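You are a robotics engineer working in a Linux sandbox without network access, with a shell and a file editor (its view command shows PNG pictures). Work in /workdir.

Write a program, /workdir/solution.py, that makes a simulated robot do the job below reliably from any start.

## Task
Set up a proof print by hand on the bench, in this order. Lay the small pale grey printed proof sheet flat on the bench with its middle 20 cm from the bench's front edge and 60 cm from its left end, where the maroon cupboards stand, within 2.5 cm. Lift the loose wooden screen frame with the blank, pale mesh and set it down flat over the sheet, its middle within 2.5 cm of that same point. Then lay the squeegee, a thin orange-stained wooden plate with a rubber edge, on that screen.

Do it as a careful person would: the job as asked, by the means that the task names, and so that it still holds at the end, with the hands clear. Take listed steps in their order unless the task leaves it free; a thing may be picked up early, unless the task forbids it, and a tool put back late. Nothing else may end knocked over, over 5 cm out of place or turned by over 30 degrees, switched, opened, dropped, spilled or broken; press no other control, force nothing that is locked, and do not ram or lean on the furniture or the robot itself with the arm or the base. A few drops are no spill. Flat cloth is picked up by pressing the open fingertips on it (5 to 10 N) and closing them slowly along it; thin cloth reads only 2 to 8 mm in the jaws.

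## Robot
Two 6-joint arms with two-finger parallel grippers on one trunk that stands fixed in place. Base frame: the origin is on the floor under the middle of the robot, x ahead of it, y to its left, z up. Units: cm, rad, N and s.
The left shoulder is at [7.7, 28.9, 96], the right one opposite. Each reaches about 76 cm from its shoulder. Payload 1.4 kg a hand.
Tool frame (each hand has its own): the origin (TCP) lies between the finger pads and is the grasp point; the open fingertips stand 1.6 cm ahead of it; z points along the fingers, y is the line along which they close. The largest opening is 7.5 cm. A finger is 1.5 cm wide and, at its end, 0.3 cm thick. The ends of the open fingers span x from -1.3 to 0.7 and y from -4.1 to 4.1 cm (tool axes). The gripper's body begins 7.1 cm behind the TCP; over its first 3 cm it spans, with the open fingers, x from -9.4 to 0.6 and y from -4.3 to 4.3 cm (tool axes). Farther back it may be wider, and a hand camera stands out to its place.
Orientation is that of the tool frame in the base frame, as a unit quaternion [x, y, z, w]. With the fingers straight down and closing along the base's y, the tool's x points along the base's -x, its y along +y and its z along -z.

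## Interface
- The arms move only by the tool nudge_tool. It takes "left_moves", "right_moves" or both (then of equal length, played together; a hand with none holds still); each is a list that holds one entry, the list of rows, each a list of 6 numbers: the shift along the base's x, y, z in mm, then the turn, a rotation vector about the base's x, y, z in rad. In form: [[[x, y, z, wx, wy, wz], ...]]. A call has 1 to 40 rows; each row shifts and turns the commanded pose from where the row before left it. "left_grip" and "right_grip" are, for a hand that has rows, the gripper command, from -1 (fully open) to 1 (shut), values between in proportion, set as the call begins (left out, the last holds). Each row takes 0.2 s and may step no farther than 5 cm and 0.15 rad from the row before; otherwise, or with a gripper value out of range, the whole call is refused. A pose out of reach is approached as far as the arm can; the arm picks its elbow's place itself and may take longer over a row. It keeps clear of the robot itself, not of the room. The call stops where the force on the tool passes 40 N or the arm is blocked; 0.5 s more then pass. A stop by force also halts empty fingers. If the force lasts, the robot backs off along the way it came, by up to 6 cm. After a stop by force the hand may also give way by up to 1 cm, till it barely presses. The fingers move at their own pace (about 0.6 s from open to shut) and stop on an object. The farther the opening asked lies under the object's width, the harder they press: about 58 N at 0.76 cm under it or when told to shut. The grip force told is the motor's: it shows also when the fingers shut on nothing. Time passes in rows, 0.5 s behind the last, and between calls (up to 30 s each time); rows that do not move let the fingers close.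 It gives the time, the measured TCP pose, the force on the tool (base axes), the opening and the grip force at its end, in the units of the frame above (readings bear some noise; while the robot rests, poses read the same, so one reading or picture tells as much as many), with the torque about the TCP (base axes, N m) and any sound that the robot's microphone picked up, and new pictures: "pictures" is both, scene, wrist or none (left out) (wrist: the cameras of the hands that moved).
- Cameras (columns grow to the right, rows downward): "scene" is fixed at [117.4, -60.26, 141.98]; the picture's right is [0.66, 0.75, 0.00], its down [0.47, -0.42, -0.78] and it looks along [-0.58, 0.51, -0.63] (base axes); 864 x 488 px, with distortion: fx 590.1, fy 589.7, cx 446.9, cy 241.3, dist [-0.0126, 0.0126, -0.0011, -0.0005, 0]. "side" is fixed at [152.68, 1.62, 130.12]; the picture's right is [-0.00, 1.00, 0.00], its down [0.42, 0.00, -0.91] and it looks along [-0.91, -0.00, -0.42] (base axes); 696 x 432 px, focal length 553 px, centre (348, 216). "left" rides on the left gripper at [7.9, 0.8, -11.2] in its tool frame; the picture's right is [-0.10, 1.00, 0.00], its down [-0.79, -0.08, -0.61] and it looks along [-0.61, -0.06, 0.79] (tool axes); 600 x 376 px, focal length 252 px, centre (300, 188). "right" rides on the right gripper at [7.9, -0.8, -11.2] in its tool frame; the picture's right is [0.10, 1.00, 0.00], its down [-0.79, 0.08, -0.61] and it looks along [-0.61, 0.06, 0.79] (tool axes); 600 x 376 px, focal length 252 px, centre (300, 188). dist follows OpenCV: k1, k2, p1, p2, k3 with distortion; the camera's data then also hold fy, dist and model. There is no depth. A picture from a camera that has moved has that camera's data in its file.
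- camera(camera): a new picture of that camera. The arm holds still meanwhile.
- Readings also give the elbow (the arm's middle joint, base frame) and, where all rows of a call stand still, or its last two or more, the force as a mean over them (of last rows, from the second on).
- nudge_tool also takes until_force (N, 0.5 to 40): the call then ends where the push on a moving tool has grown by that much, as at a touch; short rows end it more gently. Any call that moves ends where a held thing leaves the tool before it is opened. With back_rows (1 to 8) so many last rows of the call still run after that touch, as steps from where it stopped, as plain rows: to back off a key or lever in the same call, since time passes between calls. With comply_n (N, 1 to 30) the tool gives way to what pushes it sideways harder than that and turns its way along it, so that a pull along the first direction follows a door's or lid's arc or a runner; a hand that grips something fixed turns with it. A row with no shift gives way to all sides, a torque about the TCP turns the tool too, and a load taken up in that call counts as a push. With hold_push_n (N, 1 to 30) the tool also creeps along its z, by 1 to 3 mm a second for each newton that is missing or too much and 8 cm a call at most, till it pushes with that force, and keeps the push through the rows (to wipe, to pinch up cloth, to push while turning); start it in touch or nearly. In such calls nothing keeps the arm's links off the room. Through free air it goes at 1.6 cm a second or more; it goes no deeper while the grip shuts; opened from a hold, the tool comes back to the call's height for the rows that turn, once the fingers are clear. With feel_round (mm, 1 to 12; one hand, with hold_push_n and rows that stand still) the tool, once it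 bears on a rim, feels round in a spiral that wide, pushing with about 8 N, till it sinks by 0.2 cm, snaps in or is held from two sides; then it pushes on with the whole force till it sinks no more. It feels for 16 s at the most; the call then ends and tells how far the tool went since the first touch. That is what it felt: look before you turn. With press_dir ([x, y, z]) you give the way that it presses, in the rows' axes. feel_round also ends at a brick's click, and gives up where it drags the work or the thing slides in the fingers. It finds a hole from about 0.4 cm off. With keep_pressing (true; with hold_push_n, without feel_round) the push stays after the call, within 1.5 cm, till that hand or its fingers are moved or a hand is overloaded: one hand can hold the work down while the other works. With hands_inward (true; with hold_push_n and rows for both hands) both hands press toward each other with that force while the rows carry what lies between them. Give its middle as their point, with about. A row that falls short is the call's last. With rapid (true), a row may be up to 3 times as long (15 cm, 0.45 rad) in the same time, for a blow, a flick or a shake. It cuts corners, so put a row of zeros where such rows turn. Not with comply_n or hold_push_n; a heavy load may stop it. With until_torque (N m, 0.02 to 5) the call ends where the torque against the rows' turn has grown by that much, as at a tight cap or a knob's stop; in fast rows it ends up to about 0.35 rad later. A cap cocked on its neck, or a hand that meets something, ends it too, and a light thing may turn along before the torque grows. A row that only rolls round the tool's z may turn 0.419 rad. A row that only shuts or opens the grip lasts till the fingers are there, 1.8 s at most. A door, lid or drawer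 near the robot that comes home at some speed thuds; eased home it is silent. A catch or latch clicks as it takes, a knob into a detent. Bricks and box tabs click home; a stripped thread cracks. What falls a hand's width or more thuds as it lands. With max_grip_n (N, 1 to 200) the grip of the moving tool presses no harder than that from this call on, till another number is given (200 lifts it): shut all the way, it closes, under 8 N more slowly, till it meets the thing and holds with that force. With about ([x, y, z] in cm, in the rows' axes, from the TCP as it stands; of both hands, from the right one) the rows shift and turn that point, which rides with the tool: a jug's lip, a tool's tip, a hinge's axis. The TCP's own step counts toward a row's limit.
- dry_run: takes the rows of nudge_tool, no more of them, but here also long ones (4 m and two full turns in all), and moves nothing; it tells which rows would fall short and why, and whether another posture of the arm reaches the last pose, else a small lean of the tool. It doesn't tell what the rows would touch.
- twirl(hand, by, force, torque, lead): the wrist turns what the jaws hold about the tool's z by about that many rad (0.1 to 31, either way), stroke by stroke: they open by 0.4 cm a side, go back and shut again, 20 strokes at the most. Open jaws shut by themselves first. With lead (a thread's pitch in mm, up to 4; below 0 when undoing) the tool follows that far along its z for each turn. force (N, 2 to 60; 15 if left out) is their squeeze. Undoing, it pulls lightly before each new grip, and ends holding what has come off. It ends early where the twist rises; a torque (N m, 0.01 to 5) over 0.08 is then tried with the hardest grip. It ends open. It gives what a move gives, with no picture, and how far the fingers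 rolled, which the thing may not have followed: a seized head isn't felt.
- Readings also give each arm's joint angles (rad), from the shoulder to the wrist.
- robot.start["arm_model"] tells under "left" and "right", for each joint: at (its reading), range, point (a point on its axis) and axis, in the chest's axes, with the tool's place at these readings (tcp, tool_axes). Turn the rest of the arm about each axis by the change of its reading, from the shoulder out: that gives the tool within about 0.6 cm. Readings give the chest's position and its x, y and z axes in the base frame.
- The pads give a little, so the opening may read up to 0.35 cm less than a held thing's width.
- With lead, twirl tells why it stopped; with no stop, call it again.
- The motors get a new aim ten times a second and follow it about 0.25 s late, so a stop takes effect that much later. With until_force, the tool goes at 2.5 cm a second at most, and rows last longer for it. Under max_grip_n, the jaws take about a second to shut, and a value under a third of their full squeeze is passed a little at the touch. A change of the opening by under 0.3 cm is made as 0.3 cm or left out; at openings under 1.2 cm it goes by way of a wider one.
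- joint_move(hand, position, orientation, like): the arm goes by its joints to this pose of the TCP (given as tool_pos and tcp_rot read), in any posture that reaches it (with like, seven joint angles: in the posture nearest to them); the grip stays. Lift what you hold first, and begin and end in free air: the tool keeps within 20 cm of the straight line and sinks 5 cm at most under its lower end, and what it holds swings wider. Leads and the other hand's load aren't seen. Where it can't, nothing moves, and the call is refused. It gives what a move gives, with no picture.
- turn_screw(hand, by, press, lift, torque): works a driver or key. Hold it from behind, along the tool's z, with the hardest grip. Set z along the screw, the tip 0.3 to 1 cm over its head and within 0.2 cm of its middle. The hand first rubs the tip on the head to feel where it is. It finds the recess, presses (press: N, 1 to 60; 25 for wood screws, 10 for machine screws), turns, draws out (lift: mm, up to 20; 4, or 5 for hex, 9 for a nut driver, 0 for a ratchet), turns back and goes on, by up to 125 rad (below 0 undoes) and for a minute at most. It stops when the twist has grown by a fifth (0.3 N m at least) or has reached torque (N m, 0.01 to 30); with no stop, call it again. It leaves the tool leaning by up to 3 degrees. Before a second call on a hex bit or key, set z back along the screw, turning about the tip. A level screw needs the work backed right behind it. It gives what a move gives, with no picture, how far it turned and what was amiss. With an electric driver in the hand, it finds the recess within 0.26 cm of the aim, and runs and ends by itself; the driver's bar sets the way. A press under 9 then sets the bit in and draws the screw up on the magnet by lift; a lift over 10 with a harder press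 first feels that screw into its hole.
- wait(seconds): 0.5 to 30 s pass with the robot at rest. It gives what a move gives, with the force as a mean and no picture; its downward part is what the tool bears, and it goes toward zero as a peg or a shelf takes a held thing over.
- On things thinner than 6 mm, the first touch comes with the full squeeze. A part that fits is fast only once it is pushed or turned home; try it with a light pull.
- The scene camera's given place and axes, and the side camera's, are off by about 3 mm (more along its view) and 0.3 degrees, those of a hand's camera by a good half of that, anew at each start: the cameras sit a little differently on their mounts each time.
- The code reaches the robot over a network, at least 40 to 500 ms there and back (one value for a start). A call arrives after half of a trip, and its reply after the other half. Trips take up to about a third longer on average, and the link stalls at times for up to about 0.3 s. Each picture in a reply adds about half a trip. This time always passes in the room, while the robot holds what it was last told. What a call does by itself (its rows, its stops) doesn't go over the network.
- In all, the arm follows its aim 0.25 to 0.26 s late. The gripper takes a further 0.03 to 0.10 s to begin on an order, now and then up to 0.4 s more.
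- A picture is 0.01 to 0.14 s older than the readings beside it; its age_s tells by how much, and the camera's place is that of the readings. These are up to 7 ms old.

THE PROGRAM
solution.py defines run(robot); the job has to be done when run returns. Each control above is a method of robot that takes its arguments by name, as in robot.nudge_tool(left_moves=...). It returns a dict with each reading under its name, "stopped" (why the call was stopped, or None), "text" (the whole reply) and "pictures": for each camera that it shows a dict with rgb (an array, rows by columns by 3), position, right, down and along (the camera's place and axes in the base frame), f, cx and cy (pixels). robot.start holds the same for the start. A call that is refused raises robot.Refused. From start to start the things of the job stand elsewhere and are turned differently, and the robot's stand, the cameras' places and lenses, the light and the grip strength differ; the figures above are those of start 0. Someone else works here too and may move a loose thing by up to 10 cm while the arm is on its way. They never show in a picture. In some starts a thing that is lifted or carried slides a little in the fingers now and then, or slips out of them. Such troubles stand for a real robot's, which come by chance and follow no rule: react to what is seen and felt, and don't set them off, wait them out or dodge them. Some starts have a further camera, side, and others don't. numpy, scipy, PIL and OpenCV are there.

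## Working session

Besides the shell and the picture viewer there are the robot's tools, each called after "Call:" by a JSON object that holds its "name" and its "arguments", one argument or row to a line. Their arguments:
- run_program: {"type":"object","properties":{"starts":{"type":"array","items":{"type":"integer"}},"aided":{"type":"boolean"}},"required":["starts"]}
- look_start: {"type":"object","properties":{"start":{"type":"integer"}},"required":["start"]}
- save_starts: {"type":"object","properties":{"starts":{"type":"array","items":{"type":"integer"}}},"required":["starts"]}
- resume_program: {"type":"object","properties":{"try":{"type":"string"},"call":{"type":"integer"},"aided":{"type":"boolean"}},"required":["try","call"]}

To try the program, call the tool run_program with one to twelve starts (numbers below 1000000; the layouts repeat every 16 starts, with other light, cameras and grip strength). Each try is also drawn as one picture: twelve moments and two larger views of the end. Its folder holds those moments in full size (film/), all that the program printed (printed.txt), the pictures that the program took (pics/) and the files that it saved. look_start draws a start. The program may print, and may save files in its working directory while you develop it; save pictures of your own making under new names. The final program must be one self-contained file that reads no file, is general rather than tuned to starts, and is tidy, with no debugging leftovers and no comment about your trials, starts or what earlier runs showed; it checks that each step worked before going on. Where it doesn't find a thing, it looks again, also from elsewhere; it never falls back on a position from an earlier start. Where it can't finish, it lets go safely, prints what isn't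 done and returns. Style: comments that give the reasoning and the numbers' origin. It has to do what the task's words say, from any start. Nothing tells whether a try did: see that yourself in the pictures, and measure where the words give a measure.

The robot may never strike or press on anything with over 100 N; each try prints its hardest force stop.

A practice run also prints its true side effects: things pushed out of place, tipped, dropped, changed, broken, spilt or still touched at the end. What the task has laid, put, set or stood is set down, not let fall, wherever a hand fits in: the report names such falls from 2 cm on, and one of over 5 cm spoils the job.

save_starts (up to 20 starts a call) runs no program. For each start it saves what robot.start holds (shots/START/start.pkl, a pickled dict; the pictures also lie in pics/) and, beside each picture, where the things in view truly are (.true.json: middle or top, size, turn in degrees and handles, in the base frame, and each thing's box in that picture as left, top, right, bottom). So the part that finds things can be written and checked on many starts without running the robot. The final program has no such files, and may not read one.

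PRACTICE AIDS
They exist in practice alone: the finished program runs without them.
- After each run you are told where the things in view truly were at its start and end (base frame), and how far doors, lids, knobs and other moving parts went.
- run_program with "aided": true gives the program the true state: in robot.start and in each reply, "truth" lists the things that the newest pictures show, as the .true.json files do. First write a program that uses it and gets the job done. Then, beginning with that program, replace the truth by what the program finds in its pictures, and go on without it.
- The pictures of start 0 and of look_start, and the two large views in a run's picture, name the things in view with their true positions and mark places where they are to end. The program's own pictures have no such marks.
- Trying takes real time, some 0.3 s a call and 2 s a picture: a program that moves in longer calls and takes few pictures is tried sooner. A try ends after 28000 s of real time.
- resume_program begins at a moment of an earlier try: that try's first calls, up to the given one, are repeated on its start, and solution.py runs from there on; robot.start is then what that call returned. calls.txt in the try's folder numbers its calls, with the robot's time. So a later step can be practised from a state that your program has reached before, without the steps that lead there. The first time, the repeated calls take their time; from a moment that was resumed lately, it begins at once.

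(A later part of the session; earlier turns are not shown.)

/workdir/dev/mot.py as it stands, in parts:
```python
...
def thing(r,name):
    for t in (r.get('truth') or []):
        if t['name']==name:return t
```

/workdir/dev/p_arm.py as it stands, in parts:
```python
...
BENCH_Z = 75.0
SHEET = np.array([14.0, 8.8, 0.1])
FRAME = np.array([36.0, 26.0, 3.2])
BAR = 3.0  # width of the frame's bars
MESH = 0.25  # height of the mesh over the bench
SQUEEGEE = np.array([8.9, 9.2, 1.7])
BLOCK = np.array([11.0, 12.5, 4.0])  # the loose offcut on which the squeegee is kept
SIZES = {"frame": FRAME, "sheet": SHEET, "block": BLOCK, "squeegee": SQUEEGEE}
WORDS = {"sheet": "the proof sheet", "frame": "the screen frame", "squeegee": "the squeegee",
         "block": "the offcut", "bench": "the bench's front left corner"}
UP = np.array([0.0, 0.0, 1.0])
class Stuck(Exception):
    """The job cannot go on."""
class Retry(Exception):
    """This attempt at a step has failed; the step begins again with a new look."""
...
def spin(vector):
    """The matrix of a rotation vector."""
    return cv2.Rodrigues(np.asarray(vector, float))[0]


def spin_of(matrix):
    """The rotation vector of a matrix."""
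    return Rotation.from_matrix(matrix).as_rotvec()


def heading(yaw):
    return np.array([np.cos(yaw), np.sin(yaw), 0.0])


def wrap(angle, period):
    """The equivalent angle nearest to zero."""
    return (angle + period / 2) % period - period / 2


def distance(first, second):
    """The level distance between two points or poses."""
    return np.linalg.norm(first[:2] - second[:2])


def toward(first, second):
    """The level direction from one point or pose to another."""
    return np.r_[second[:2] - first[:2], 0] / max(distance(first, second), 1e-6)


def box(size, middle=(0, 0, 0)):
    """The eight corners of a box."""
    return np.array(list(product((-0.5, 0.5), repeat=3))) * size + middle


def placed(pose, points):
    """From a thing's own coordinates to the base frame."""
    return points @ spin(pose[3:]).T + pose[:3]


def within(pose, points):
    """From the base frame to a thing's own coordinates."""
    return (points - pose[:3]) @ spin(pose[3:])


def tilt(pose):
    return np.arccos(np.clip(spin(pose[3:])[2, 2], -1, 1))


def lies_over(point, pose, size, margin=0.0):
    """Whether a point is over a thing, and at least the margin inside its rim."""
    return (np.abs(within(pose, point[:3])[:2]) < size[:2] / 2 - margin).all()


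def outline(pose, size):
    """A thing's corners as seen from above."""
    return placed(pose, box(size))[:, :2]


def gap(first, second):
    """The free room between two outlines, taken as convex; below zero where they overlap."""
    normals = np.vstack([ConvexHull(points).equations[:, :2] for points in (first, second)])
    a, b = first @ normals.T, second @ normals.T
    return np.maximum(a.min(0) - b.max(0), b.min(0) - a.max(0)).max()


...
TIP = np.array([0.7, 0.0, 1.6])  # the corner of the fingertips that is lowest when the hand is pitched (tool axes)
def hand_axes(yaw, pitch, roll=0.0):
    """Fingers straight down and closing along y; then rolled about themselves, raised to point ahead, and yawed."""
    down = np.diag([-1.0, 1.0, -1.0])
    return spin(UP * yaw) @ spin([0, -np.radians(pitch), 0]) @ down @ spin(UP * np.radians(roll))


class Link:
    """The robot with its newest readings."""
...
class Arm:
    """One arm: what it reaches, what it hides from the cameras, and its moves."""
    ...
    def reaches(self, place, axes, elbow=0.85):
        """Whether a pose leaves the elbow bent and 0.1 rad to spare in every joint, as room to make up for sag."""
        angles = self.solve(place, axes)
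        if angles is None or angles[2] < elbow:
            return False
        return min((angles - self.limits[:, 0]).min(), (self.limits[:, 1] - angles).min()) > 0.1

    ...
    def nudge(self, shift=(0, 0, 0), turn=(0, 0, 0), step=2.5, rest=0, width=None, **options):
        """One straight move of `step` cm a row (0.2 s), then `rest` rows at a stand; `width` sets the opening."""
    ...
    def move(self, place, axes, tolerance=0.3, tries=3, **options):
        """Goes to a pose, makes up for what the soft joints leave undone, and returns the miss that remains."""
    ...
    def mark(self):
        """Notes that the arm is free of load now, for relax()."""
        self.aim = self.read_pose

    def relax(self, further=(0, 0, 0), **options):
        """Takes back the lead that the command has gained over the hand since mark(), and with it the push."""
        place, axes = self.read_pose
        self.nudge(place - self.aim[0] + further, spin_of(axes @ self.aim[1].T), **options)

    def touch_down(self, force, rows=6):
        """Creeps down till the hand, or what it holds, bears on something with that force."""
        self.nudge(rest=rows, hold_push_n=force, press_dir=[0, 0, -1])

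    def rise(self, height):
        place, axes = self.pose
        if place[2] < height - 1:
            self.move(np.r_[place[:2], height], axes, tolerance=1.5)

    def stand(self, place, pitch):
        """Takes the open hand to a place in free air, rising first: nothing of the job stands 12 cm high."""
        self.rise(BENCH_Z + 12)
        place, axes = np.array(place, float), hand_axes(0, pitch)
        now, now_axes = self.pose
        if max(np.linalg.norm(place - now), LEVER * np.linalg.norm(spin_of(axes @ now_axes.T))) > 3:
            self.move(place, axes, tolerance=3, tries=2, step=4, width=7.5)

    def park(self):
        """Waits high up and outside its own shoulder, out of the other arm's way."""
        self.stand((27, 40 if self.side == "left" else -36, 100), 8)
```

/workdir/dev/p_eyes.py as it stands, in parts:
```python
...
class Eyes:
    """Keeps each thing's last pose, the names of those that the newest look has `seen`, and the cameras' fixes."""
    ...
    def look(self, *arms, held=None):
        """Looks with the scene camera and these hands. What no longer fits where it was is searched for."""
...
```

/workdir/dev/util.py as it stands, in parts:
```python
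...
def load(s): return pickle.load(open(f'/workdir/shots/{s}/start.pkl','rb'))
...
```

```bash
cd /workdir/dev && cat > p_job.py <<'EOF'


# ---- The job ----

STEPS = ["laying the proof sheet", "setting the screen frame over it", "laying the squeegee on the screen"]
FROM_FRONT, FROM_LEFT = 20, 60  # the task's point on the bench
LEVEL = 0.08  # a squeegee that tilts less lies flat; resting on a bar's edge would tilt it by about 0.3
INSET = 2.1  # a squeegee with its middle so far from an edge stands 2.3 cm over it, and is well short of tipping

# Places and pitches for the left and the right hand from which to look over the bench, some 28 cm above it.
# The first pair takes in the bench's corner and the working area; the others look past what may hide a thing.
VIEWPOINTS = [
    (((29, 44, 105), 14), ((30, -18, 103), 12)),
    (((28, 53, 101), 6), ((30, -32, 103), 22)),
    (((33, 28, 103), 26), ((30, -8, 103), 4)),
    (((27, 18, 101), 8), ((33, -22, 100), 30)),
]


class Grip:
    """A hold on the frame's left (side 1) or right (-1) long bar, `back` cm from its middle toward the robot."""

    def __init__(self, arm, side, back, pitch):
        self.arm, self.side, self.back, self.pitch = arm, side, back, pitch

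    def hand(self, pose):
        """The hand's place and axes for a frame lying at that pose; the fingertips stay 1 cm over the bench."""
        yaw = wrap(pose[5], np.pi)
        offset = spin(UP * yaw) @ [-self.back, self.side * (FRAME[1] - BAR) / 2, 0]
        return np.r_[pose[:2], BENCH_Z + 1 + TIP[2]] + offset, hand_axes(yaw, self.pitch)


class HeldFrame:
    """The frame in a hand. It droops and may slide in the fingers, so its seat is seen anew after every move."""

    def __init__(self, eyes, arm):
        self.eyes, self.arm = eyes, arm
        self.note()

    def note(self):
        pose, (place, axes) = self.eyes.pose["frame"], self.arm.pose
        self.offset, self.turn = axes.T @ (pose[:3] - place), axes.T @ spin(pose[3:])

    def follow(self):
        place, axes = self.arm.pose
        self.eyes.pose["frame"] = np.r_[place + axes @ self.offset, spin_of(axes @ self.turn)]

    def watch(self):
        self.follow()
        if self.arm.width < BAR - 0.6:  # the pads alone give by 0.35 cm
            raise Retry("the screen frame slipped out of the fingers")
        self.eyes.look(self.arm, held="frame")
        if "frame" in self.eyes.seen:
            self.note()

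    def hand_for(self, pose, clearance):
        """The hand's place and axes that hold the frame so far above a pose."""
        axes = spin(pose[3:]) @ self.turn.T
        return pose[:3] + clearance * UP - axes @ self.offset, axes

    def bring(self, pose, clearance, step, tolerance=0.8):
        try:
            self.arm.move(*self.hand_for(pose, clearance), tolerance=tolerance, step=step)
        finally:
            self.follow()  # after a slip, too, this is where to look for it
        self.watch()

    def steady(self, pose, clearance, sideways, upward):
        """Corrects till the frame's middle and the heights of its corners are right within these tolerances."""
        for _ in range(3):
            now = self.eyes.pose["frame"]
            heights = placed(now, box(FRAME * (1, 1, 0)))[:, 2] - pose[2]
            if distance(now, pose) < sideways and np.abs(heights - clearance).max() < upward:
                return
            self.bring(pose, clearance, step=1, tolerance=0.3)


class Job:
    def __init__(self, robot):
        self.link = Link(robot)
        self.left, self.right = self.arms = Arm(self.link, "left"), Arm(self.link, "right")
        self.eyes = Eyes(self.link, self.arms)
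        self.pose = self.eyes.pose
        self.attempts = {"sheet": 0, "frame": 0, "squeegee": 0}
        self.pushed_from = []  # where the squeegee lay before each push
        self.busy = self.left  # the arm that has worked last
        self.holding = False
        self.to_do = STEPS

    def on_bench(self, from_front, from_left, size):
        """The pose of a thing that lies there, square with the bench."""
        bench = self.pose["bench"]
        return np.r_[placed(bench, np.array([from_front, -from_left, size[2] / 2])), bench[3:]]

    def goal(self, name):
        return self.on_bench(FROM_FRONT, FROM_LEFT, SIZES[name])

    # -- Looking, and moves that the steps share

    def survey(self, viewpoints):
        for arm, (place, pitch) in zip(self.arms, viewpoints):
            arm.stand(place, pitch)
        self.eyes.look(*self.arms)

    def locate(self, *names):
        """Makes sure that the newest look shows these things, looking from other places if need be."""
        for viewpoints in VIEWPOINTS:
            if not self.eyes.seen.issuperset(names):
                self.survey(viewpoints)
        if not self.eyes.seen.issuperset(names):
            raise Stuck("I can't find " + " or ".join(WORDS[name] for name in names if name not in self.eyes.seen))

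    def confirm(self, arm, name):
        """The thing's pose from close by, once two looks agree on it. A change of more than 2.5 cm needs a new plan."""
        expected = self.pose[name]
        for _ in range(3):
            before = self.pose[name]
            self.eyes.look(arm)
            now = self.pose[name]
            if name in self.eyes.seen and distance(before, now) < 0.6:  # twice the scatter of a look
                if np.linalg.norm(now[:3] - expected[:3]) < 2.5 and abs(tilt(now) - tilt(expected)) < 0.2:
                    return now
                break
        raise Retry(f"{WORDS[name]} is not where it was")

    def use(self, arm):
        """Gives the bench to one arm."""
        self.busy = arm
        (self.right if arm is self.left else self.left).park()
        arm.rise(BENCH_Z + 11)

    def hover(self, name, stroke, width):
        """Comes down over the start of a stroke in two stages, with a look at each.

        `stroke()` gives the fingertips' start and end from the newest poses. Returns the arm, and its hand's axes,
        start and end. The hand is as upright as the reach allows; past 40 degrees its camera would hang too low.
        """
        for arm, pitch in product(self.arms, range(10, 41, 5)):
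            axes = hand_axes(0, pitch)
            if all(arm.reaches(tip - axes @ TIP, axes) for tip in stroke()):
                break
        else:
            raise Stuck(f"{WORDS[name]} is out of reach")
        self.use(arm)
        for height in (9, 3.5):
            arm.move(stroke()[0] - axes @ TIP + height * UP, axes, tolerance=0.8, width=width)
            self.confirm(arm, name)
        self.attempts[name] += 1
        return arm, axes, *(tip - axes @ TIP for tip in stroke())

    def close_on(self, arm, thickness, force=200, slack=0.6):
        """Shuts the jaws (200 N stands for no limit), and checks by their opening that they hold the thing."""
        arm.nudge(rest=6, width=0, max_grip_n=force)
        self.holding = True
        if not thickness - 0.5 < arm.width < thickness + slack:
            raise Retry(f"the jaws closed to {arm.width} cm instead of {thickness} cm")

    def release(self, arm, width):
        arm.nudge(rest=3, width=width)
        self.holding = False

    def let_go(self):
        """After trouble: sets down what is still held, opens, and backs out along the fingers and upward."""
        arm = self.busy
        with suppress(Retry):
            if self.holding and arm.width > 0.8:  # half the thinnest thing that is carried
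                arm.touch_down(3, rows=16)
        with suppress(Retry):
            if self.holding:
                self.release(arm, arm.width + 2.5)
            place, axes = arm.pose
            if place[2] < BENCH_Z + 10:
                arm.move(place - 3.5 * axes[:, 2], axes, tries=1, step=0.7)
        with suppress(Retry):
            arm.rise(BENCH_Z + 12)

    # -- The sheet

    def sheet_path(self):
        """The outline of all that the sheet sweeps on its straight way to the goal."""
        sheet = self.pose["sheet"]
        return np.vstack([outline(sheet, SHEET), outline(np.r_[self.goal("sheet")[:3], sheet[3:]], SHEET)])

    def slide_sheet(self):
        """The sheet is too thin to be pinched off the bench, so it is slid under two fingertips.

        The pads hold it better than the bench does; 4 N is enough for that, and leaves it flat.
        """
        target = self.goal("sheet")
        if gap(self.sheet_path(), self.eyes.outline("block")) < 0.5:  # round the offcut: first along the bench
            aside = self.on_bench(within(self.pose["bench"], self.pose["sheet"][:3])[0], FROM_LEFT, SHEET)
            if distance(aside, self.pose["sheet"]) > 3:
                target = aside

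        def stroke():
            sheet = self.pose["sheet"]
            back = 3 * heading(wrap(sheet[5], np.pi))  # short of its middle, which spares reach
            return sheet[:3] - back, target[:3] - back + 0.4 * toward(sheet, target)  # the soft arm trails by 0.4 cm

        arm, axes, start, end = self.hover("sheet", stroke, width=3.0)
        arm.move(start + UP, axes)
        arm.touch_down(4)
        self.pose["sheet"] = np.r_[target[:3], self.pose["sheet"][3:]]  # where the next look begins
        arm.nudge(end - start, step=0.6, hold_push_n=4, press_dir=[0, 0, -1])
        arm.nudge((0.4, 0, 5), step=1)  # a little ahead, as the arm draws back when it is relieved
        arm.move(end + (-4, 0, 11), axes, tries=1)

    # -- The frame

    def find_grip(self, source, target):
        """A grip that reaches the frame at both poses and 6 cm above them, or None.

        Near a bar's middle the frame twists least in the fingers. Past a pitch of 35 degrees the hand's camera
        would meet the bar. The elbow keeps a little more in reserve than usual, for the load.
        """
        for backs in ((0, 2, 4), (6, 8)):
            for arm, side in ((self.left, 1), (self.right, -1), (self.left, -1), (self.right, 1)):
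                for back, pitch in product(backs, (10, 20, 30, 35)):
                    grip = Grip(arm, side, back, pitch)
                    hands = grip.hand(source), grip.hand(target)
                    if all(arm.reaches(place + rise * UP, axes, 0.9) for place, axes in hands for rise in (0, 6)):
                        return grip
        return None

    def stage_frame(self):
        """Sets the frame down right of the goal, clear of the sheet, where a grip reaches from there to the goal.

        This makes way for the sheet, and hands the frame from one arm to the other. 22 cm aside is half the frame
        and half the sheet, with 4 cm between; 12 cm from the front edge two thirds of the frame are well supported.
        """
        frame, goal, plans = self.pose["frame"], self.goal("frame"), []
        for aside, from_front in product((22, 27, 32), (20, 16, 12)):
            rest = self.on_bench(from_front, FROM_LEFT + aside, FRAME)
            if gap(outline(rest, FRAME), self.sheet_path()) > 2.5 and distance(rest, frame) > 2:
                there = self.find_grip(frame, rest)
                onward = there and self.find_grip(rest, goal)
                if onward:
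                    plans.append((max(there.back, onward.back), there, rest))
        if not plans:
            raise Stuck("the screen frame is out of reach")
        self.carry_frame(*min(plans, key=lambda plan: plan[0])[1:])

    def set_frame(self):
        """Carries the frame to the goal; by way of a rest if no grip, or for a long way only a poor one, does it."""
        frame, goal = self.pose["frame"], self.goal("frame")
        for name in ("block", "squeegee"):
            if gap(outline(goal, FRAME), self.eyes.outline(name)) < 0 and not lies_over(self.pose[name], frame, FRAME):
                raise Stuck(f"{WORDS[name]} lies where the screen frame has to go")
        grip = self.find_grip(frame, goal)
        if grip is None or grip.back > 4 and distance(frame, goal) > 25:
            self.stage_frame()
        else:
            self.carry_frame(grip, goal)
            self.attempts["frame"] += 1

    def carry_frame(self, grip, target):
        """Takes the frame by a bar, carries it level and low, and sets it down flat at the target."""
        arm = grip.arm
        self.use(arm)
        place, axes = grip.hand(self.pose["frame"])
        arm.move(place + (-3, 0, 9), axes, tolerance=0.8, width=7.5)
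        place, axes = grip.hand(self.confirm(arm, "frame"))
        arm.move(place + 3.5 * UP, axes, tolerance=0.6)
        if np.linalg.norm(arm.move(place, axes, step=1, tries=2)) > 1.2:  # more than the joints' friction explains
            raise Retry("the fingers met something beside the frame's bar")
        arm.mark()
        self.close_on(arm, BAR)
        source = self.confirm(arm, "frame")
        target = np.r_[target[:5], source[5] + wrap(target[5] - source[5], np.pi)]

        # 3 cm of clearance keeps the drooping far bar off the sheet, and leaves little to fall in a slip.
        frame = HeldFrame(self.eyes, arm)
        frame.bring(source, 4.0, step=1)  # 1 cm more, for the droop that is not known yet
        frame.steady(source, 3.0, sideways=3.0, upward=1.0)
        for station in np.linspace(source, target, int(distance(source, target) / 13) + 2)[1:]:  # a look each 13 cm
            frame.bring(station, 3.0, step=1.5)
        frame.steady(target, 1.2, sideways=0.4, upward=0.7)
        arm.move(*frame.hand_for(target, 0.0), step=0.5, tries=1)

        # The bench has to bear the frame before the jaws open, or it would fall and the unloaded arm spring up.
        arm.relax(-0.7 * UP, step=0.6, rest=2)
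        frame.watch()
        if placed(self.pose["frame"], box(FRAME))[:, 2].max() > BENCH_Z + FRAME[2] + 1.2:
            arm.touch_down(3)
        self.release(arm, 7.0)
        place, axes = arm.pose
        arm.move(place + 5 * UP, axes, tolerance=1, step=1)
        arm.move(place + (-3, 0, 11), axes, tries=1)

    # -- The squeegee. It is wider than the jaws open, so it is pushed over an edge and taken by its faces.

    def floor_along(self, start, end, width=1.6):
        """The highest top under a lane for the fingers: offcut, frame or bench; 0 if all is in front of the bench."""
        lane = np.vstack([box((1.6, width, 0), point) for point in (start, end)])
        tops = [BENCH_Z + SIZES[name][2] for name in ("block", "frame")
                if gap(lane[:, :2], self.eyes.outline(name)) < 0]
        return max(tops, default=BENCH_Z if within(self.pose["bench"], lane)[:, 0].max() > 0 else 0)

    def pinch(self):
        """A grasp point 0.6 cm inside the squeegee's near edge, or None if the lower finger has no room there.

        The open finger needs 3.3 cm under the grasp point, from its tip back to the gripper's body.
        """
        pose, yaw = self.pose["squeegee"], self.pose["bench"][5]
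        normal = spin(pose[3:])[:, 2]
        for aside in (0, 1.5, -1.5):
            offset = spin(UP * yaw) @ (0.6 - SQUEEGEE[0] / 2, aside, 0)
            point = pose[:3] + offset - UP * (normal @ offset) / normal[2]
            if point[2] - self.floor_along(point + 0.45 * heading(yaw), point - 8 * heading(yaw)) > 3.3:
                return point
        return None

    def push_target(self):
        """Where the next push is to bring the squeegee's middle.

        A push toward an edge is 2.4 cm at most, so that it cannot overshoot by much before the next look.
        """
        pose, frame, block, bench = (self.pose[name] for name in ("squeegee", "frame", "block", "bench"))
        if lies_over(pose, frame, FRAME):  # leaning on a bar from within: on to the mesh
            return frame[:3]
        x, y, z = within(block, pose[:3])
        flat = tilt(pose) < LEVEL
        if z > BLOCK[2] / 2 and lies_over(pose, block, BLOCK):  # on the offcut: over its front edge
            return placed(block, np.array([max(x - 2.4, INSET - BLOCK[0] / 2), y, z]))
        if x > BLOCK[0] / 2 and abs(y) < 11:  # behind the offcut: left, till their half widths (11 cm) pass
            return placed(block, np.array([x, 13, z]))
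        if flat and -14 < x < 0 and abs(y) < 9.5:  # close before it: left, till the fingers fit in behind
            return placed(block, np.array([x, min(y + 7, 11), z]))
        x, y, z = within(bench, pose[:3])  # free on the bench: up to its front edge, then over it
        return placed(bench, np.array([max(x - 2.4, INSET) if x < 6 and flat else max(x - 7, 4.5), y, z]))

    def push_squeegee(self):
        """Sets the fingertips down behind the squeegee and pushes it to push_target()."""
        pose = self.pose["squeegee"]
        if sum(distance(pose, earlier) < 0.5 for earlier in self.pushed_from) > 2:
            raise Stuck("the squeegee does not move when I push it")
        self.pushed_from.append(pose)
        # Two fingertips apart keep it square; for a push sideways or on a leaning edge they act as one.
        width = 4.0 if tilt(pose) < LEVEL and abs(toward(pose, self.push_target())[0]) > 0.95 else 1.2

        def stroke():
            pose, target = self.pose["squeegee"], self.push_target()
            way = toward(pose, target)
            contact = max(back for back, side in product(np.arange(0, 8, 0.1), (-0.5, 0.5))
                          if lies_over(pose[:3] - back * way + (0, side * width, 0), pose, SQUEEGEE))
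            # The fingertips come down 1.8 cm behind where they meet it; 0.3 cm is their own thickness.
            start, end = pose[:3] - (contact + 1.8) * way, target - (contact + 0.3) * way
            # They skim what it lies on, and keep higher where they could catch the edge of that.
            floor = self.floor_along(start, end, width + 1)
            over_edge = self.floor_along(start - 2 * way, start - 2 * way) < floor
            start[2] = end[2] = max(floor + (0.9 if over_edge else 0.5), pose[2] - 1)
            return start, end

        arm, axes, start, end = self.hover("squeegee", stroke, width)
        arm.mark()
        if arm.move(start, axes, step=0.7)[2] < -0.7:
            arm.relax()
            raise Retry("the fingertips did not get down behind the squeegee")
        self.pose["squeegee"] = np.r_[self.push_target()[:2], self.pose["squeegee"][2:]]  # where the next look begins
        arm.move(end, axes, step=0.3 + distance(start, end) / 30)
        arm.relax(0.5 * UP - 0.7 * toward(start, end), step=0.5)  # back off first, so as not to drag it up
        arm.nudge(5 * UP, step=1)
        arm.move(np.r_[max(end[0] - 10, 35), end[1], BENCH_Z + 16], axes, tries=1)

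    def carry_squeegee(self):
        """Takes the squeegee by its free edge, one finger above and one below, and lays it on the screen."""
        arm, square = self.left, self.pose["bench"][5]

        def pinch():
            point = self.pinch()
            if point is None:
                raise Retry("there is no room for a finger under the squeegee")
            return point

        # At 72 degrees the hand is as level as its body allows over the bench; it swings if the wrist needs that.
        for swing, pitch in product((0, -0.2, -0.4, -0.6, -0.8), (72, 68, 64)):
            axes = hand_axes(square + swing, pitch, -90)
            if all(arm.reaches(pinch() - back * axes[:, 2], axes) for back in (0, 4)):
                break
        else:
            raise Stuck("the squeegee's edge is out of reach")
        self.use(arm)
        arm.move(pinch() - 4.5 * axes[:, 2] + 7 * UP, hand_axes(square + swing, pitch - 15, -60), tries=1, width=4.5)
        arm.move(pinch() - 4.5 * axes[:, 2], axes, tolerance=0.6)
        self.confirm(arm, "squeegee")
        arm.move(pinch() - 3 * axes[:, 2], axes, tolerance=0.4, step=1)
        place = pinch()
        if np.linalg.norm(arm.move(place, axes, step=0.5, tries=2)) > 1:
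            raise Retry("the fingers met something before the squeegee's edge")

        # It lies askew in the pitched jaws, where a full squeeze would lever it against what it lies on.
        # So it is lifted in a light grip, which reads wider, and squeezed when it is free to line up.
        self.close_on(arm, SQUEEGEE[2], force=10, slack=1.6)
        self.attempts["squeegee"] += 1
        arm.nudge(4 * UP, step=0.3)
        self.close_on(arm, SQUEEGEE[2])
        length = ((placed(self.pose["squeegee"], box(SQUEEGEE)) - place) @ heading(square + swing)).max()
        height = BENCH_Z + BLOCK[2] + 1.5 + length * np.cos(np.radians(pitch))  # its far end clears the offcut
        arm.move(np.r_[place[:2], height], axes, tries=2, step=1)
        self.lay_squeegee(arm, length, height)

    def lay_squeegee(self, arm, length, height):
        """Puts the far end, `length` ahead of the grasp point, on the mesh; the near end slides down the finger."""
        pitch = 64  # steep enough for the gripper's body to stay over the frame's near bar
        for _ in range(3):
            frame = self.pose["frame"]
            yaw = wrap(frame[5], np.pi)
            ahead, axes = heading(yaw), hand_axes(yaw, pitch, -90)
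            # 2 cm right of the middle, as the gripper's body stands out 9.4 cm toward the left bar.
            place = np.r_[frame[:2] - 2 * heading(yaw + np.pi / 2)[:2], BENCH_Z + length * np.cos(np.radians(pitch))]
            arm.move(np.r_[place[:2], height], axes, tolerance=0.8, tries=2, step=1.5)
            self.pose["squeegee"] = np.r_[arm.pose[0] + (length - SQUEEGEE[0] / 2) * axes[:, 2],
                                          spin_of(spin(UP * yaw) @ spin([0, np.radians(90 - pitch), 0]))]
            self.eyes.look(arm, held="squeegee")
            if distance(frame, self.pose["frame"]) < 1.5:
                break
        else:
            raise Retry("the screen frame does not stay in its place")
        self.pose["squeegee"] = np.r_[place[:2] + 3 * ahead[:2], BENCH_Z + MESH + SQUEEGEE[2] / 2, 0, 0, yaw]
        arm.move(place + 2 * UP, axes, step=1)
        arm.move(place, axes, step=0.4, tries=1)
        self.release(arm, 2.8)  # in two stages, so that the lower finger lets it down gently
        self.release(arm, 4.2)
        arm.nudge(-3.5 * ahead, step=0.3)
        arm.nudge(3 * UP - ahead, step=1)
        arm.move(place - 8 * ahead + 12 * UP, hand_axes(yaw, 30, -30), tries=1)

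    # -- What to do next

    def at_goal(self, name, settled):
        """1.8 cm is the task's 2.5 less 0.7 for the cameras. While a correction is cheap, the aim is finer."""
        limit = 1.8 if settled else min(0.8 + 0.25 * self.attempts[name], 1.8)
        return distance(self.pose[name], self.goal(name)) < limit

    def next_step(self):
        """The first step that the newest look shows to be open, or None if all is done."""
        self.locate(*(name for name in WORDS if name not in self.pose), "frame")
        self.to_do = STEPS
        covered = self.eyes.covered()
        if not covered:
            self.locate("frame", "sheet")
        if not self.at_goal("sheet", settled=covered or self.attempts["frame"]):
            return self.stage_frame if gap(self.sheet_path(), self.eyes.outline("frame")) < 1.5 else self.slide_sheet
        self.to_do = STEPS[1:]
        if not self.at_goal("frame", settled=self.attempts["squeegee"]):
            return self.set_frame
        self.to_do = STEPS[2:]
        self.locate("frame", "squeegee")
        squeegee, frame = self.pose["squeegee"], self.pose["frame"]
        flat, low = tilt(squeegee) < LEVEL, squeegee[2] < BENCH_Z + SQUEEGEE[2]
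        inside = all(lies_over(point, frame, FRAME, BAR - 0.6) for point in placed(squeegee, box(SQUEEGEE)))
        if flat and low and inside:
            return None
        return self.push_squeegee if self.pinch() is None else self.carry_squeegee

    def work(self):
        """Does step after step, till the job looks done twice: the second time with both hands raised and clear."""
        checked = False
        for _ in range(30):  # the job takes about 7 rounds; the rest is for trouble
            try:
                step = self.next_step()
                if step is None and checked:
                    return
                checked = step is None
                if checked:
                    self.survey(VIEWPOINTS[0])
                    continue
                step()
            except Retry as trouble:
                print(f"Trying again, because {trouble}.")
                checked = False
                self.let_go()
            self.eyes.look(self.busy)
        raise Stuck("too many attempts have failed")


def run(robot):
    job = Job(robot)
    try:
        job.work()
    except (Stuck, robot.Refused) as trouble:
        with suppress(robot.Refused):
            job.let_go()
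        print(f"Stopped, because {trouble}. Not done: {'; '.join(job.to_do)}.")
EOF
./build.sh p_debug.py && awk 'length>120{print FILENAME": "FNR}' p_arm.py p_see.py p_eyes.py p_job.py; python3 -m pyflakes ../solution.py 2>&1 | head; grep -n "within=\|bench_grid\|Load(" ../solution.py; wc -l ../solution.py
```

```text
python3.13: No module named pyflakes
1232 ../solution.py
```

Call:
{"name": "run_program", "arguments": {
  "starts": [208,209,210,211,220,221,222,223]
}}

```text
start 208: the program ran to its end; ended at 228 s after 173 calls; force stops 0; side effects: none; picture: runs/017_start208/film.png
truly, at the start (base frame, cm): proof sheet middle [55.0, 21.0, 75.1], its own corners [[47.5, 24.5, 75.0], [48.6, 15.7, 75.0], [62.5, 17.5, 75.0], [61.4, 26.2, 75.0]], 100% lying open; front bench strip top [57.5, 7.0, 75.0], turned -90.0 degrees; blank spare screen middle [63.5, -23.7, 76.6], turned 0.0 degrees; stained squeegee middle [60.9, 35.0, 79.8], turned -90.0 degrees; wooden offcut middle [63.0, 36.0, 77.0], turned -90.0 degrees
truly, at the end (base frame, cm): proof sheet middle [65.3, 10.9, 75.0], its own corners [[57.9, 14.5, 75.0], [58.8, 5.8, 75.0], [72.7, 7.2, 75.0], [71.8, 16.0, 75.0]], 100% lying open; front bench strip top [57.5, 7.0, 75.0], turned -90.0 degrees; blank spare screen middle [64.6, 11.2, 76.6], turned 0.0 degrees; stained squeegee middle [68.3, 9.2, 76.1], turned -90.0 degrees; wooden offcut middle [63.0, 36.0, 77.0], turned -90.0 degrees
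truly, parts that move: left bench drawer slides from 0 (shut) to 320 (open) mm: 0 at the start, 0 to 0 on the way, 0 at the end; press lamp switch turns from -12 (shut) to 12 (open) degrees: -12 at the start, -12 to -12 on the way, -12 at the end
slide_sheet; set_frame; Trying again, because the right arm was stopped: stopped in row 4 (right hand): the held thing left the tool; the commanded pose is now the measured one.
set_frame; set_frame; push_squeegee 3.5; carry_squeegee 1.7; None; None;

start 209: the program ran to its end; ended at 145 s after 105 calls; force stops 0; side effects: none; picture: runs/017_start209/film.png
truly, at the start (base frame, cm): proof sheet middle [50.0, 31.0, 75.1], its own corners [[42.5, 34.5, 75.0], [43.6, 25.8, 75.0], [57.5, 27.5, 75.0], [56.4, 36.2, 75.0]], 100% lying open; front bench strip top [52.5, 17.0, 75.0], turned -90.0 degrees; blank spare screen middle [54.2, -7.8, 76.6], turned 0.0 degrees; stained squeegee middle [55.9, 45.0, 79.8], turned -90.0 degrees; wooden offcut middle [58.0, 46.0, 77.0], turned -90.0 degrees
truly, at the end (base frame, cm): proof sheet middle [60.5, 21.5, 75.0], its own corners [[52.9, 24.7, 75.0], [54.3, 16.0, 75.0], [68.2, 18.2, 75.0], [66.7, 26.9, 75.0]], 100% lying open; front bench strip top [52.5, 17.0, 75.0], turned -90.0 degrees; blank spare screen middle [60.1, 21.1, 76.6], turned 0.0 degrees; stained squeegee middle [63.7, 19.1, 76.1], turned -91.0 degrees; wooden offcut middle [58.0, 46.0, 77.0], turned -90.0 degrees
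truly, parts that move: left bench drawer slides from 0 (shut) to 320 (open) mm: 0 at the start, 0 to 0 on the way, 0 at the end
slide_sheet; set_frame; push_squeegee 3.4; carry_squeegee 1.5; None; None;

start 210: the program ran to its end; ended at 141 s after 125 calls; force stops 0; side effects: none; picture: runs/017_start210/film.png
truly, at the start (base frame, cm): proof sheet middle [50.0, 31.0, 75.1], its own corners [[42.5, 34.5, 75.0], [43.6, 25.8, 75.0], [57.5, 27.5, 75.0], [56.4, 36.2, 75.0]], 100% lying open; front bench strip top [52.5, 17.0, 75.0], turned -90.0 degrees; blank spare screen middle [60.3, 3.4, 76.6], turned 0.0 degrees; stained squeegee middle [55.9, 45.0, 79.8], turned -90.0 degrees; wooden offcut middle [58.0, 46.0, 77.0], turned -90.0 degrees; left bench drawer middle [57.5, 28.5, 59.6], slid to 0.0 (shut 0.0, open 32.0)
truly, at the end (base frame, cm): proof sheet middle [60.8, 21.5, 75.0], its own corners [[53.2, 24.8, 75.0], [54.5, 16.1, 75.0], [68.3, 18.1, 75.0], [67.1, 26.8, 75.0]], 100% lying open; front bench strip top [52.5, 17.0, 75.0], turned -90.0 degrees; blank spare screen middle [60.0, 20.9, 76.6], turned 0.0 degrees; stained squeegee middle [62.1, 19.2, 76.1], turned -94.0 degrees; wooden offcut middle [57.9, 46.0, 77.0], turned -90.0 degrees
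truly, parts that move: left bench drawer slides from 0 (shut) to 320 (open) mm: 0 at the start, 0 to 0 on the way, 0 at the end
stage_frame; Trying again, because the left arm was stopped: stopped in row 4 (left hand): the held thing left the tool; the commanded pose is now the measured one.
slide_sheet; set_frame; push_squeegee 3.5; carry_squeegee 1.6; None; None;

start 211: the program ran to its end; ended at 180 s after 156 calls; force stops 0; side effects: none; picture: runs/017_start211/film.png
truly, at the start (base frame, cm): proof sheet middle [50.0, 26.0, 75.1], its own corners [[42.5, 29.5, 75.0], [43.6, 20.8, 75.0], [57.5, 22.5, 75.0], [56.4, 31.2, 75.0]], 100% lying open; front bench strip top [52.5, 12.0, 75.0], turned -90.0 degrees; blank spare screen middle [55.8, -25.1, 76.6], turned 0.0 degrees; stained squeegee middle [55.9, 40.0, 79.8], turned -90.0 degrees; wooden offcut middle [58.0, 41.0, 77.0], turned -90.0 degrees
truly, at the end (base frame, cm): proof sheet middle [59.8, 16.6, 75.0], its own corners [[52.4, 20.3, 75.0], [53.3, 11.6, 75.0], [67.2, 12.9, 75.0], [66.4, 21.6, 75.0]], 100% lying open; front bench strip top [52.5, 12.0, 75.0], turned -90.0 degrees; blank spare screen middle [59.7, 16.1, 76.6], turned 0.0 degrees; stained squeegee middle [64.3, 13.5, 76.1], turned -95.0 degrees; wooden offcut middle [58.0, 41.0, 77.0], turned -90.0 degrees
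truly, parts that move: left bench drawer slides from 0 (shut) to 320 (open) mm: 0 at the start, 0 to 0 on the way, 0 at the end; press lamp switch turns from -12 (shut) to 12 (open) degrees: -12 at the start, -12 to -12 on the way, -12 at the end
slide_sheet; slide_sheet; set_frame; set_frame; push_squeegee 3.4; carry_squeegee 1.9; None; None;

start 220: the program ran to its end; ended at 208 s after 140 calls; force stops 0; side effects: none; picture: runs/017_start220/film.png
truly, at the start (base frame, cm): proof sheet middle [45.0, 31.0, 75.1], its own corners [[37.5, 34.5, 75.0], [38.6, 25.8, 75.0], [52.5, 27.5, 75.0], [51.4, 36.2, 75.0]], 100% lying open; front bench strip top [47.5, 17.0, 75.0], turned -90.0 degrees; blank spare screen middle [56.7, -15.9, 76.6], turned 0.0 degrees; stained squeegee middle [50.9, 45.0, 79.8], turned -90.0 degrees; wooden offcut middle [53.0, 46.0, 77.0], turned -90.0 degrees
truly, at the end (base frame, cm): proof sheet middle [55.3, 21.3, 75.0], its own corners [[47.8, 24.7, 75.0], [49.0, 15.9, 75.0], [62.8, 17.9, 75.0], [61.6, 26.6, 75.0]], 100% lying open; front bench strip top [47.5, 17.0, 75.0], turned -90.0 degrees; blank spare screen middle [54.6, 21.1, 76.6], turned 0.0 degrees; stained squeegee middle [58.9, 18.7, 76.1], turned -94.0 degrees; wooden offcut middle [53.0, 46.0, 77.0], turned -90.0 degrees
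truly, parts that move: left bench drawer slides from 0 (shut) to 320 (open) mm: 0 at the start, 0 to 0 on the way, 0 at the end; press lamp switch turns from -12 (shut) to 12 (open) degrees: -12 at the start, -12 to -12 on the way, -12 at the end
slide_sheet; set_frame; set_frame; push_squeegee 3.4; carry_squeegee 1.6; None; None;

start 221: the program ran to its end; ended at 144 s after 107 calls; force stops 0; side effects: none; picture: runs/017_start221/film.png
truly, at the start (base frame, cm): proof sheet middle [45.0, 31.0, 75.1], its own corners [[37.5, 34.5, 75.0], [38.6, 25.8, 75.0], [52.5, 27.5, 75.0], [51.4, 36.2, 75.0]], 100% lying open; front bench strip top [47.5, 17.0, 75.0], turned -90.0 degrees; blank spare screen middle [59.9, -1.5, 76.6], turned 0.0 degrees; stained squeegee middle [50.9, 45.0, 79.8], turned -90.0 degrees; wooden offcut middle [53.0, 46.0, 77.0], turned -90.0 degrees
truly, at the end (base frame, cm): proof sheet middle [55.3, 21.4, 75.0], its own corners [[47.8, 24.9, 75.0], [48.9, 16.2, 75.0], [62.8, 18.0, 75.0], [61.7, 26.7, 75.0]], 100% lying open; front bench strip top [47.5, 17.0, 75.0], turned -90.0 degrees; blank spare screen middle [55.0, 21.0, 76.6], turned 0.0 degrees; stained squeegee middle [58.9, 18.4, 76.1], turned -94.0 degrees; wooden offcut middle [53.0, 46.0, 77.0], turned -90.0 degrees
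truly, parts that move: left bench drawer slides from 0 (shut) to 320 (open) mm: 0 at the start, 0 to 0 on the way, 0 at the end
slide_sheet; set_frame; push_squeegee 3.4; carry_squeegee 2.0; None; None;

start 222: the program ran to its end; ended at 133 s after 106 calls; force stops 0; side effects: none; picture: runs/017_start222/film.png
truly, at the start (base frame, cm): proof sheet middle [45.0, 26.0, 75.1], its own corners [[37.5, 29.5, 75.0], [38.6, 20.8, 75.0], [52.5, 22.5, 75.0], [51.4, 31.2, 75.0]], 100% lying open; front bench strip top [47.5, 12.0, 75.0], turned -90.0 degrees; blank spare screen middle [60.9, -17.6, 76.6], turned 0.0 degrees; stained squeegee middle [50.9, 40.0, 79.8], turned -90.0 degrees; wooden offcut middle [53.0, 41.0, 77.0], turned -90.0 degrees; left bench drawer middle [52.5, 23.5, 59.6], slid to 0.0 (shut 0.0, open 32.0)
truly, at the end (base frame, cm): proof sheet middle [55.1, 16.1, 75.0], its own corners [[47.5, 19.5, 75.0], [48.7, 10.8, 75.0], [62.6, 12.6, 75.0], [61.4, 21.4, 75.0]], 100% lying open; front bench strip top [47.5, 12.0, 75.0], turned -90.0 degrees; blank spare screen middle [55.1, 15.6, 76.6], turned 0.0 degrees; stained squeegee middle [57.4, 13.0, 76.1], turned -94.0 degrees; wooden offcut middle [52.9, 41.0, 77.0], turned -90.0 degrees
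truly, parts that move: left bench drawer slides from 0 (shut) to 320 (open) mm: 0 at the start, 0 to 0 on the way, 0 at the end; press lamp switch turns from -12 (shut) to 12 (open) degrees: -12 at the start, -12 to -12 on the way, -12 at the end
slide_sheet; set_frame; push_squeegee 3.6; carry_squeegee 2.0; None; None;

start 223: the program ran to its end; ended at 133 s after 104 calls; force stops 0; side effects: none; picture: runs/017_start223/film.png
truly, at the start (base frame, cm): proof sheet middle [50.0, 21.0, 75.1], its own corners [[42.5, 24.5, 75.0], [43.6, 15.8, 75.0], [57.5, 17.5, 75.0], [56.4, 26.2, 75.0]], 100% lying open; front bench strip top [52.5, 7.0, 75.0], turned -90.0 degrees; blank spare screen middle [62.0, -26.1, 76.6], turned 0.0 degrees; stained squeegee middle [55.9, 35.0, 79.8], turned -90.0 degrees; wooden offcut middle [58.0, 36.0, 77.0], turned -90.0 degrees; left bench drawer middle [57.5, 18.5, 59.6], slid to 0.0 (shut 0.0, open 32.0)
truly, at the end (base frame, cm): proof sheet middle [60.6, 11.2, 75.0], its own corners [[53.1, 14.8, 75.0], [54.1, 6.0, 75.0], [68.0, 7.7, 75.0], [67.0, 16.4, 75.0]], 100% lying open; front bench strip top [52.5, 7.0, 75.0], turned -90.0 degrees; blank spare screen middle [59.7, 11.0, 76.6], turned 0.0 degrees; stained squeegee middle [63.9, 8.5, 76.1], turned -95.0 degrees; wooden offcut middle [57.9, 36.0, 77.0], turned -90.0 degrees
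truly, parts that move: left bench drawer slides from 0 (shut) to 320 (open) mm: 0 at the start, 0 to 0 on the way, 0 at the end; press lamp switch turns from -12 (shut) to 12 (open) degrees: -12 at the start, -12 to -12 on the way, -12 at the end
slide_sheet; set_frame; push_squeegee 3.6; carry_squeegee 1.6; None; None;
```

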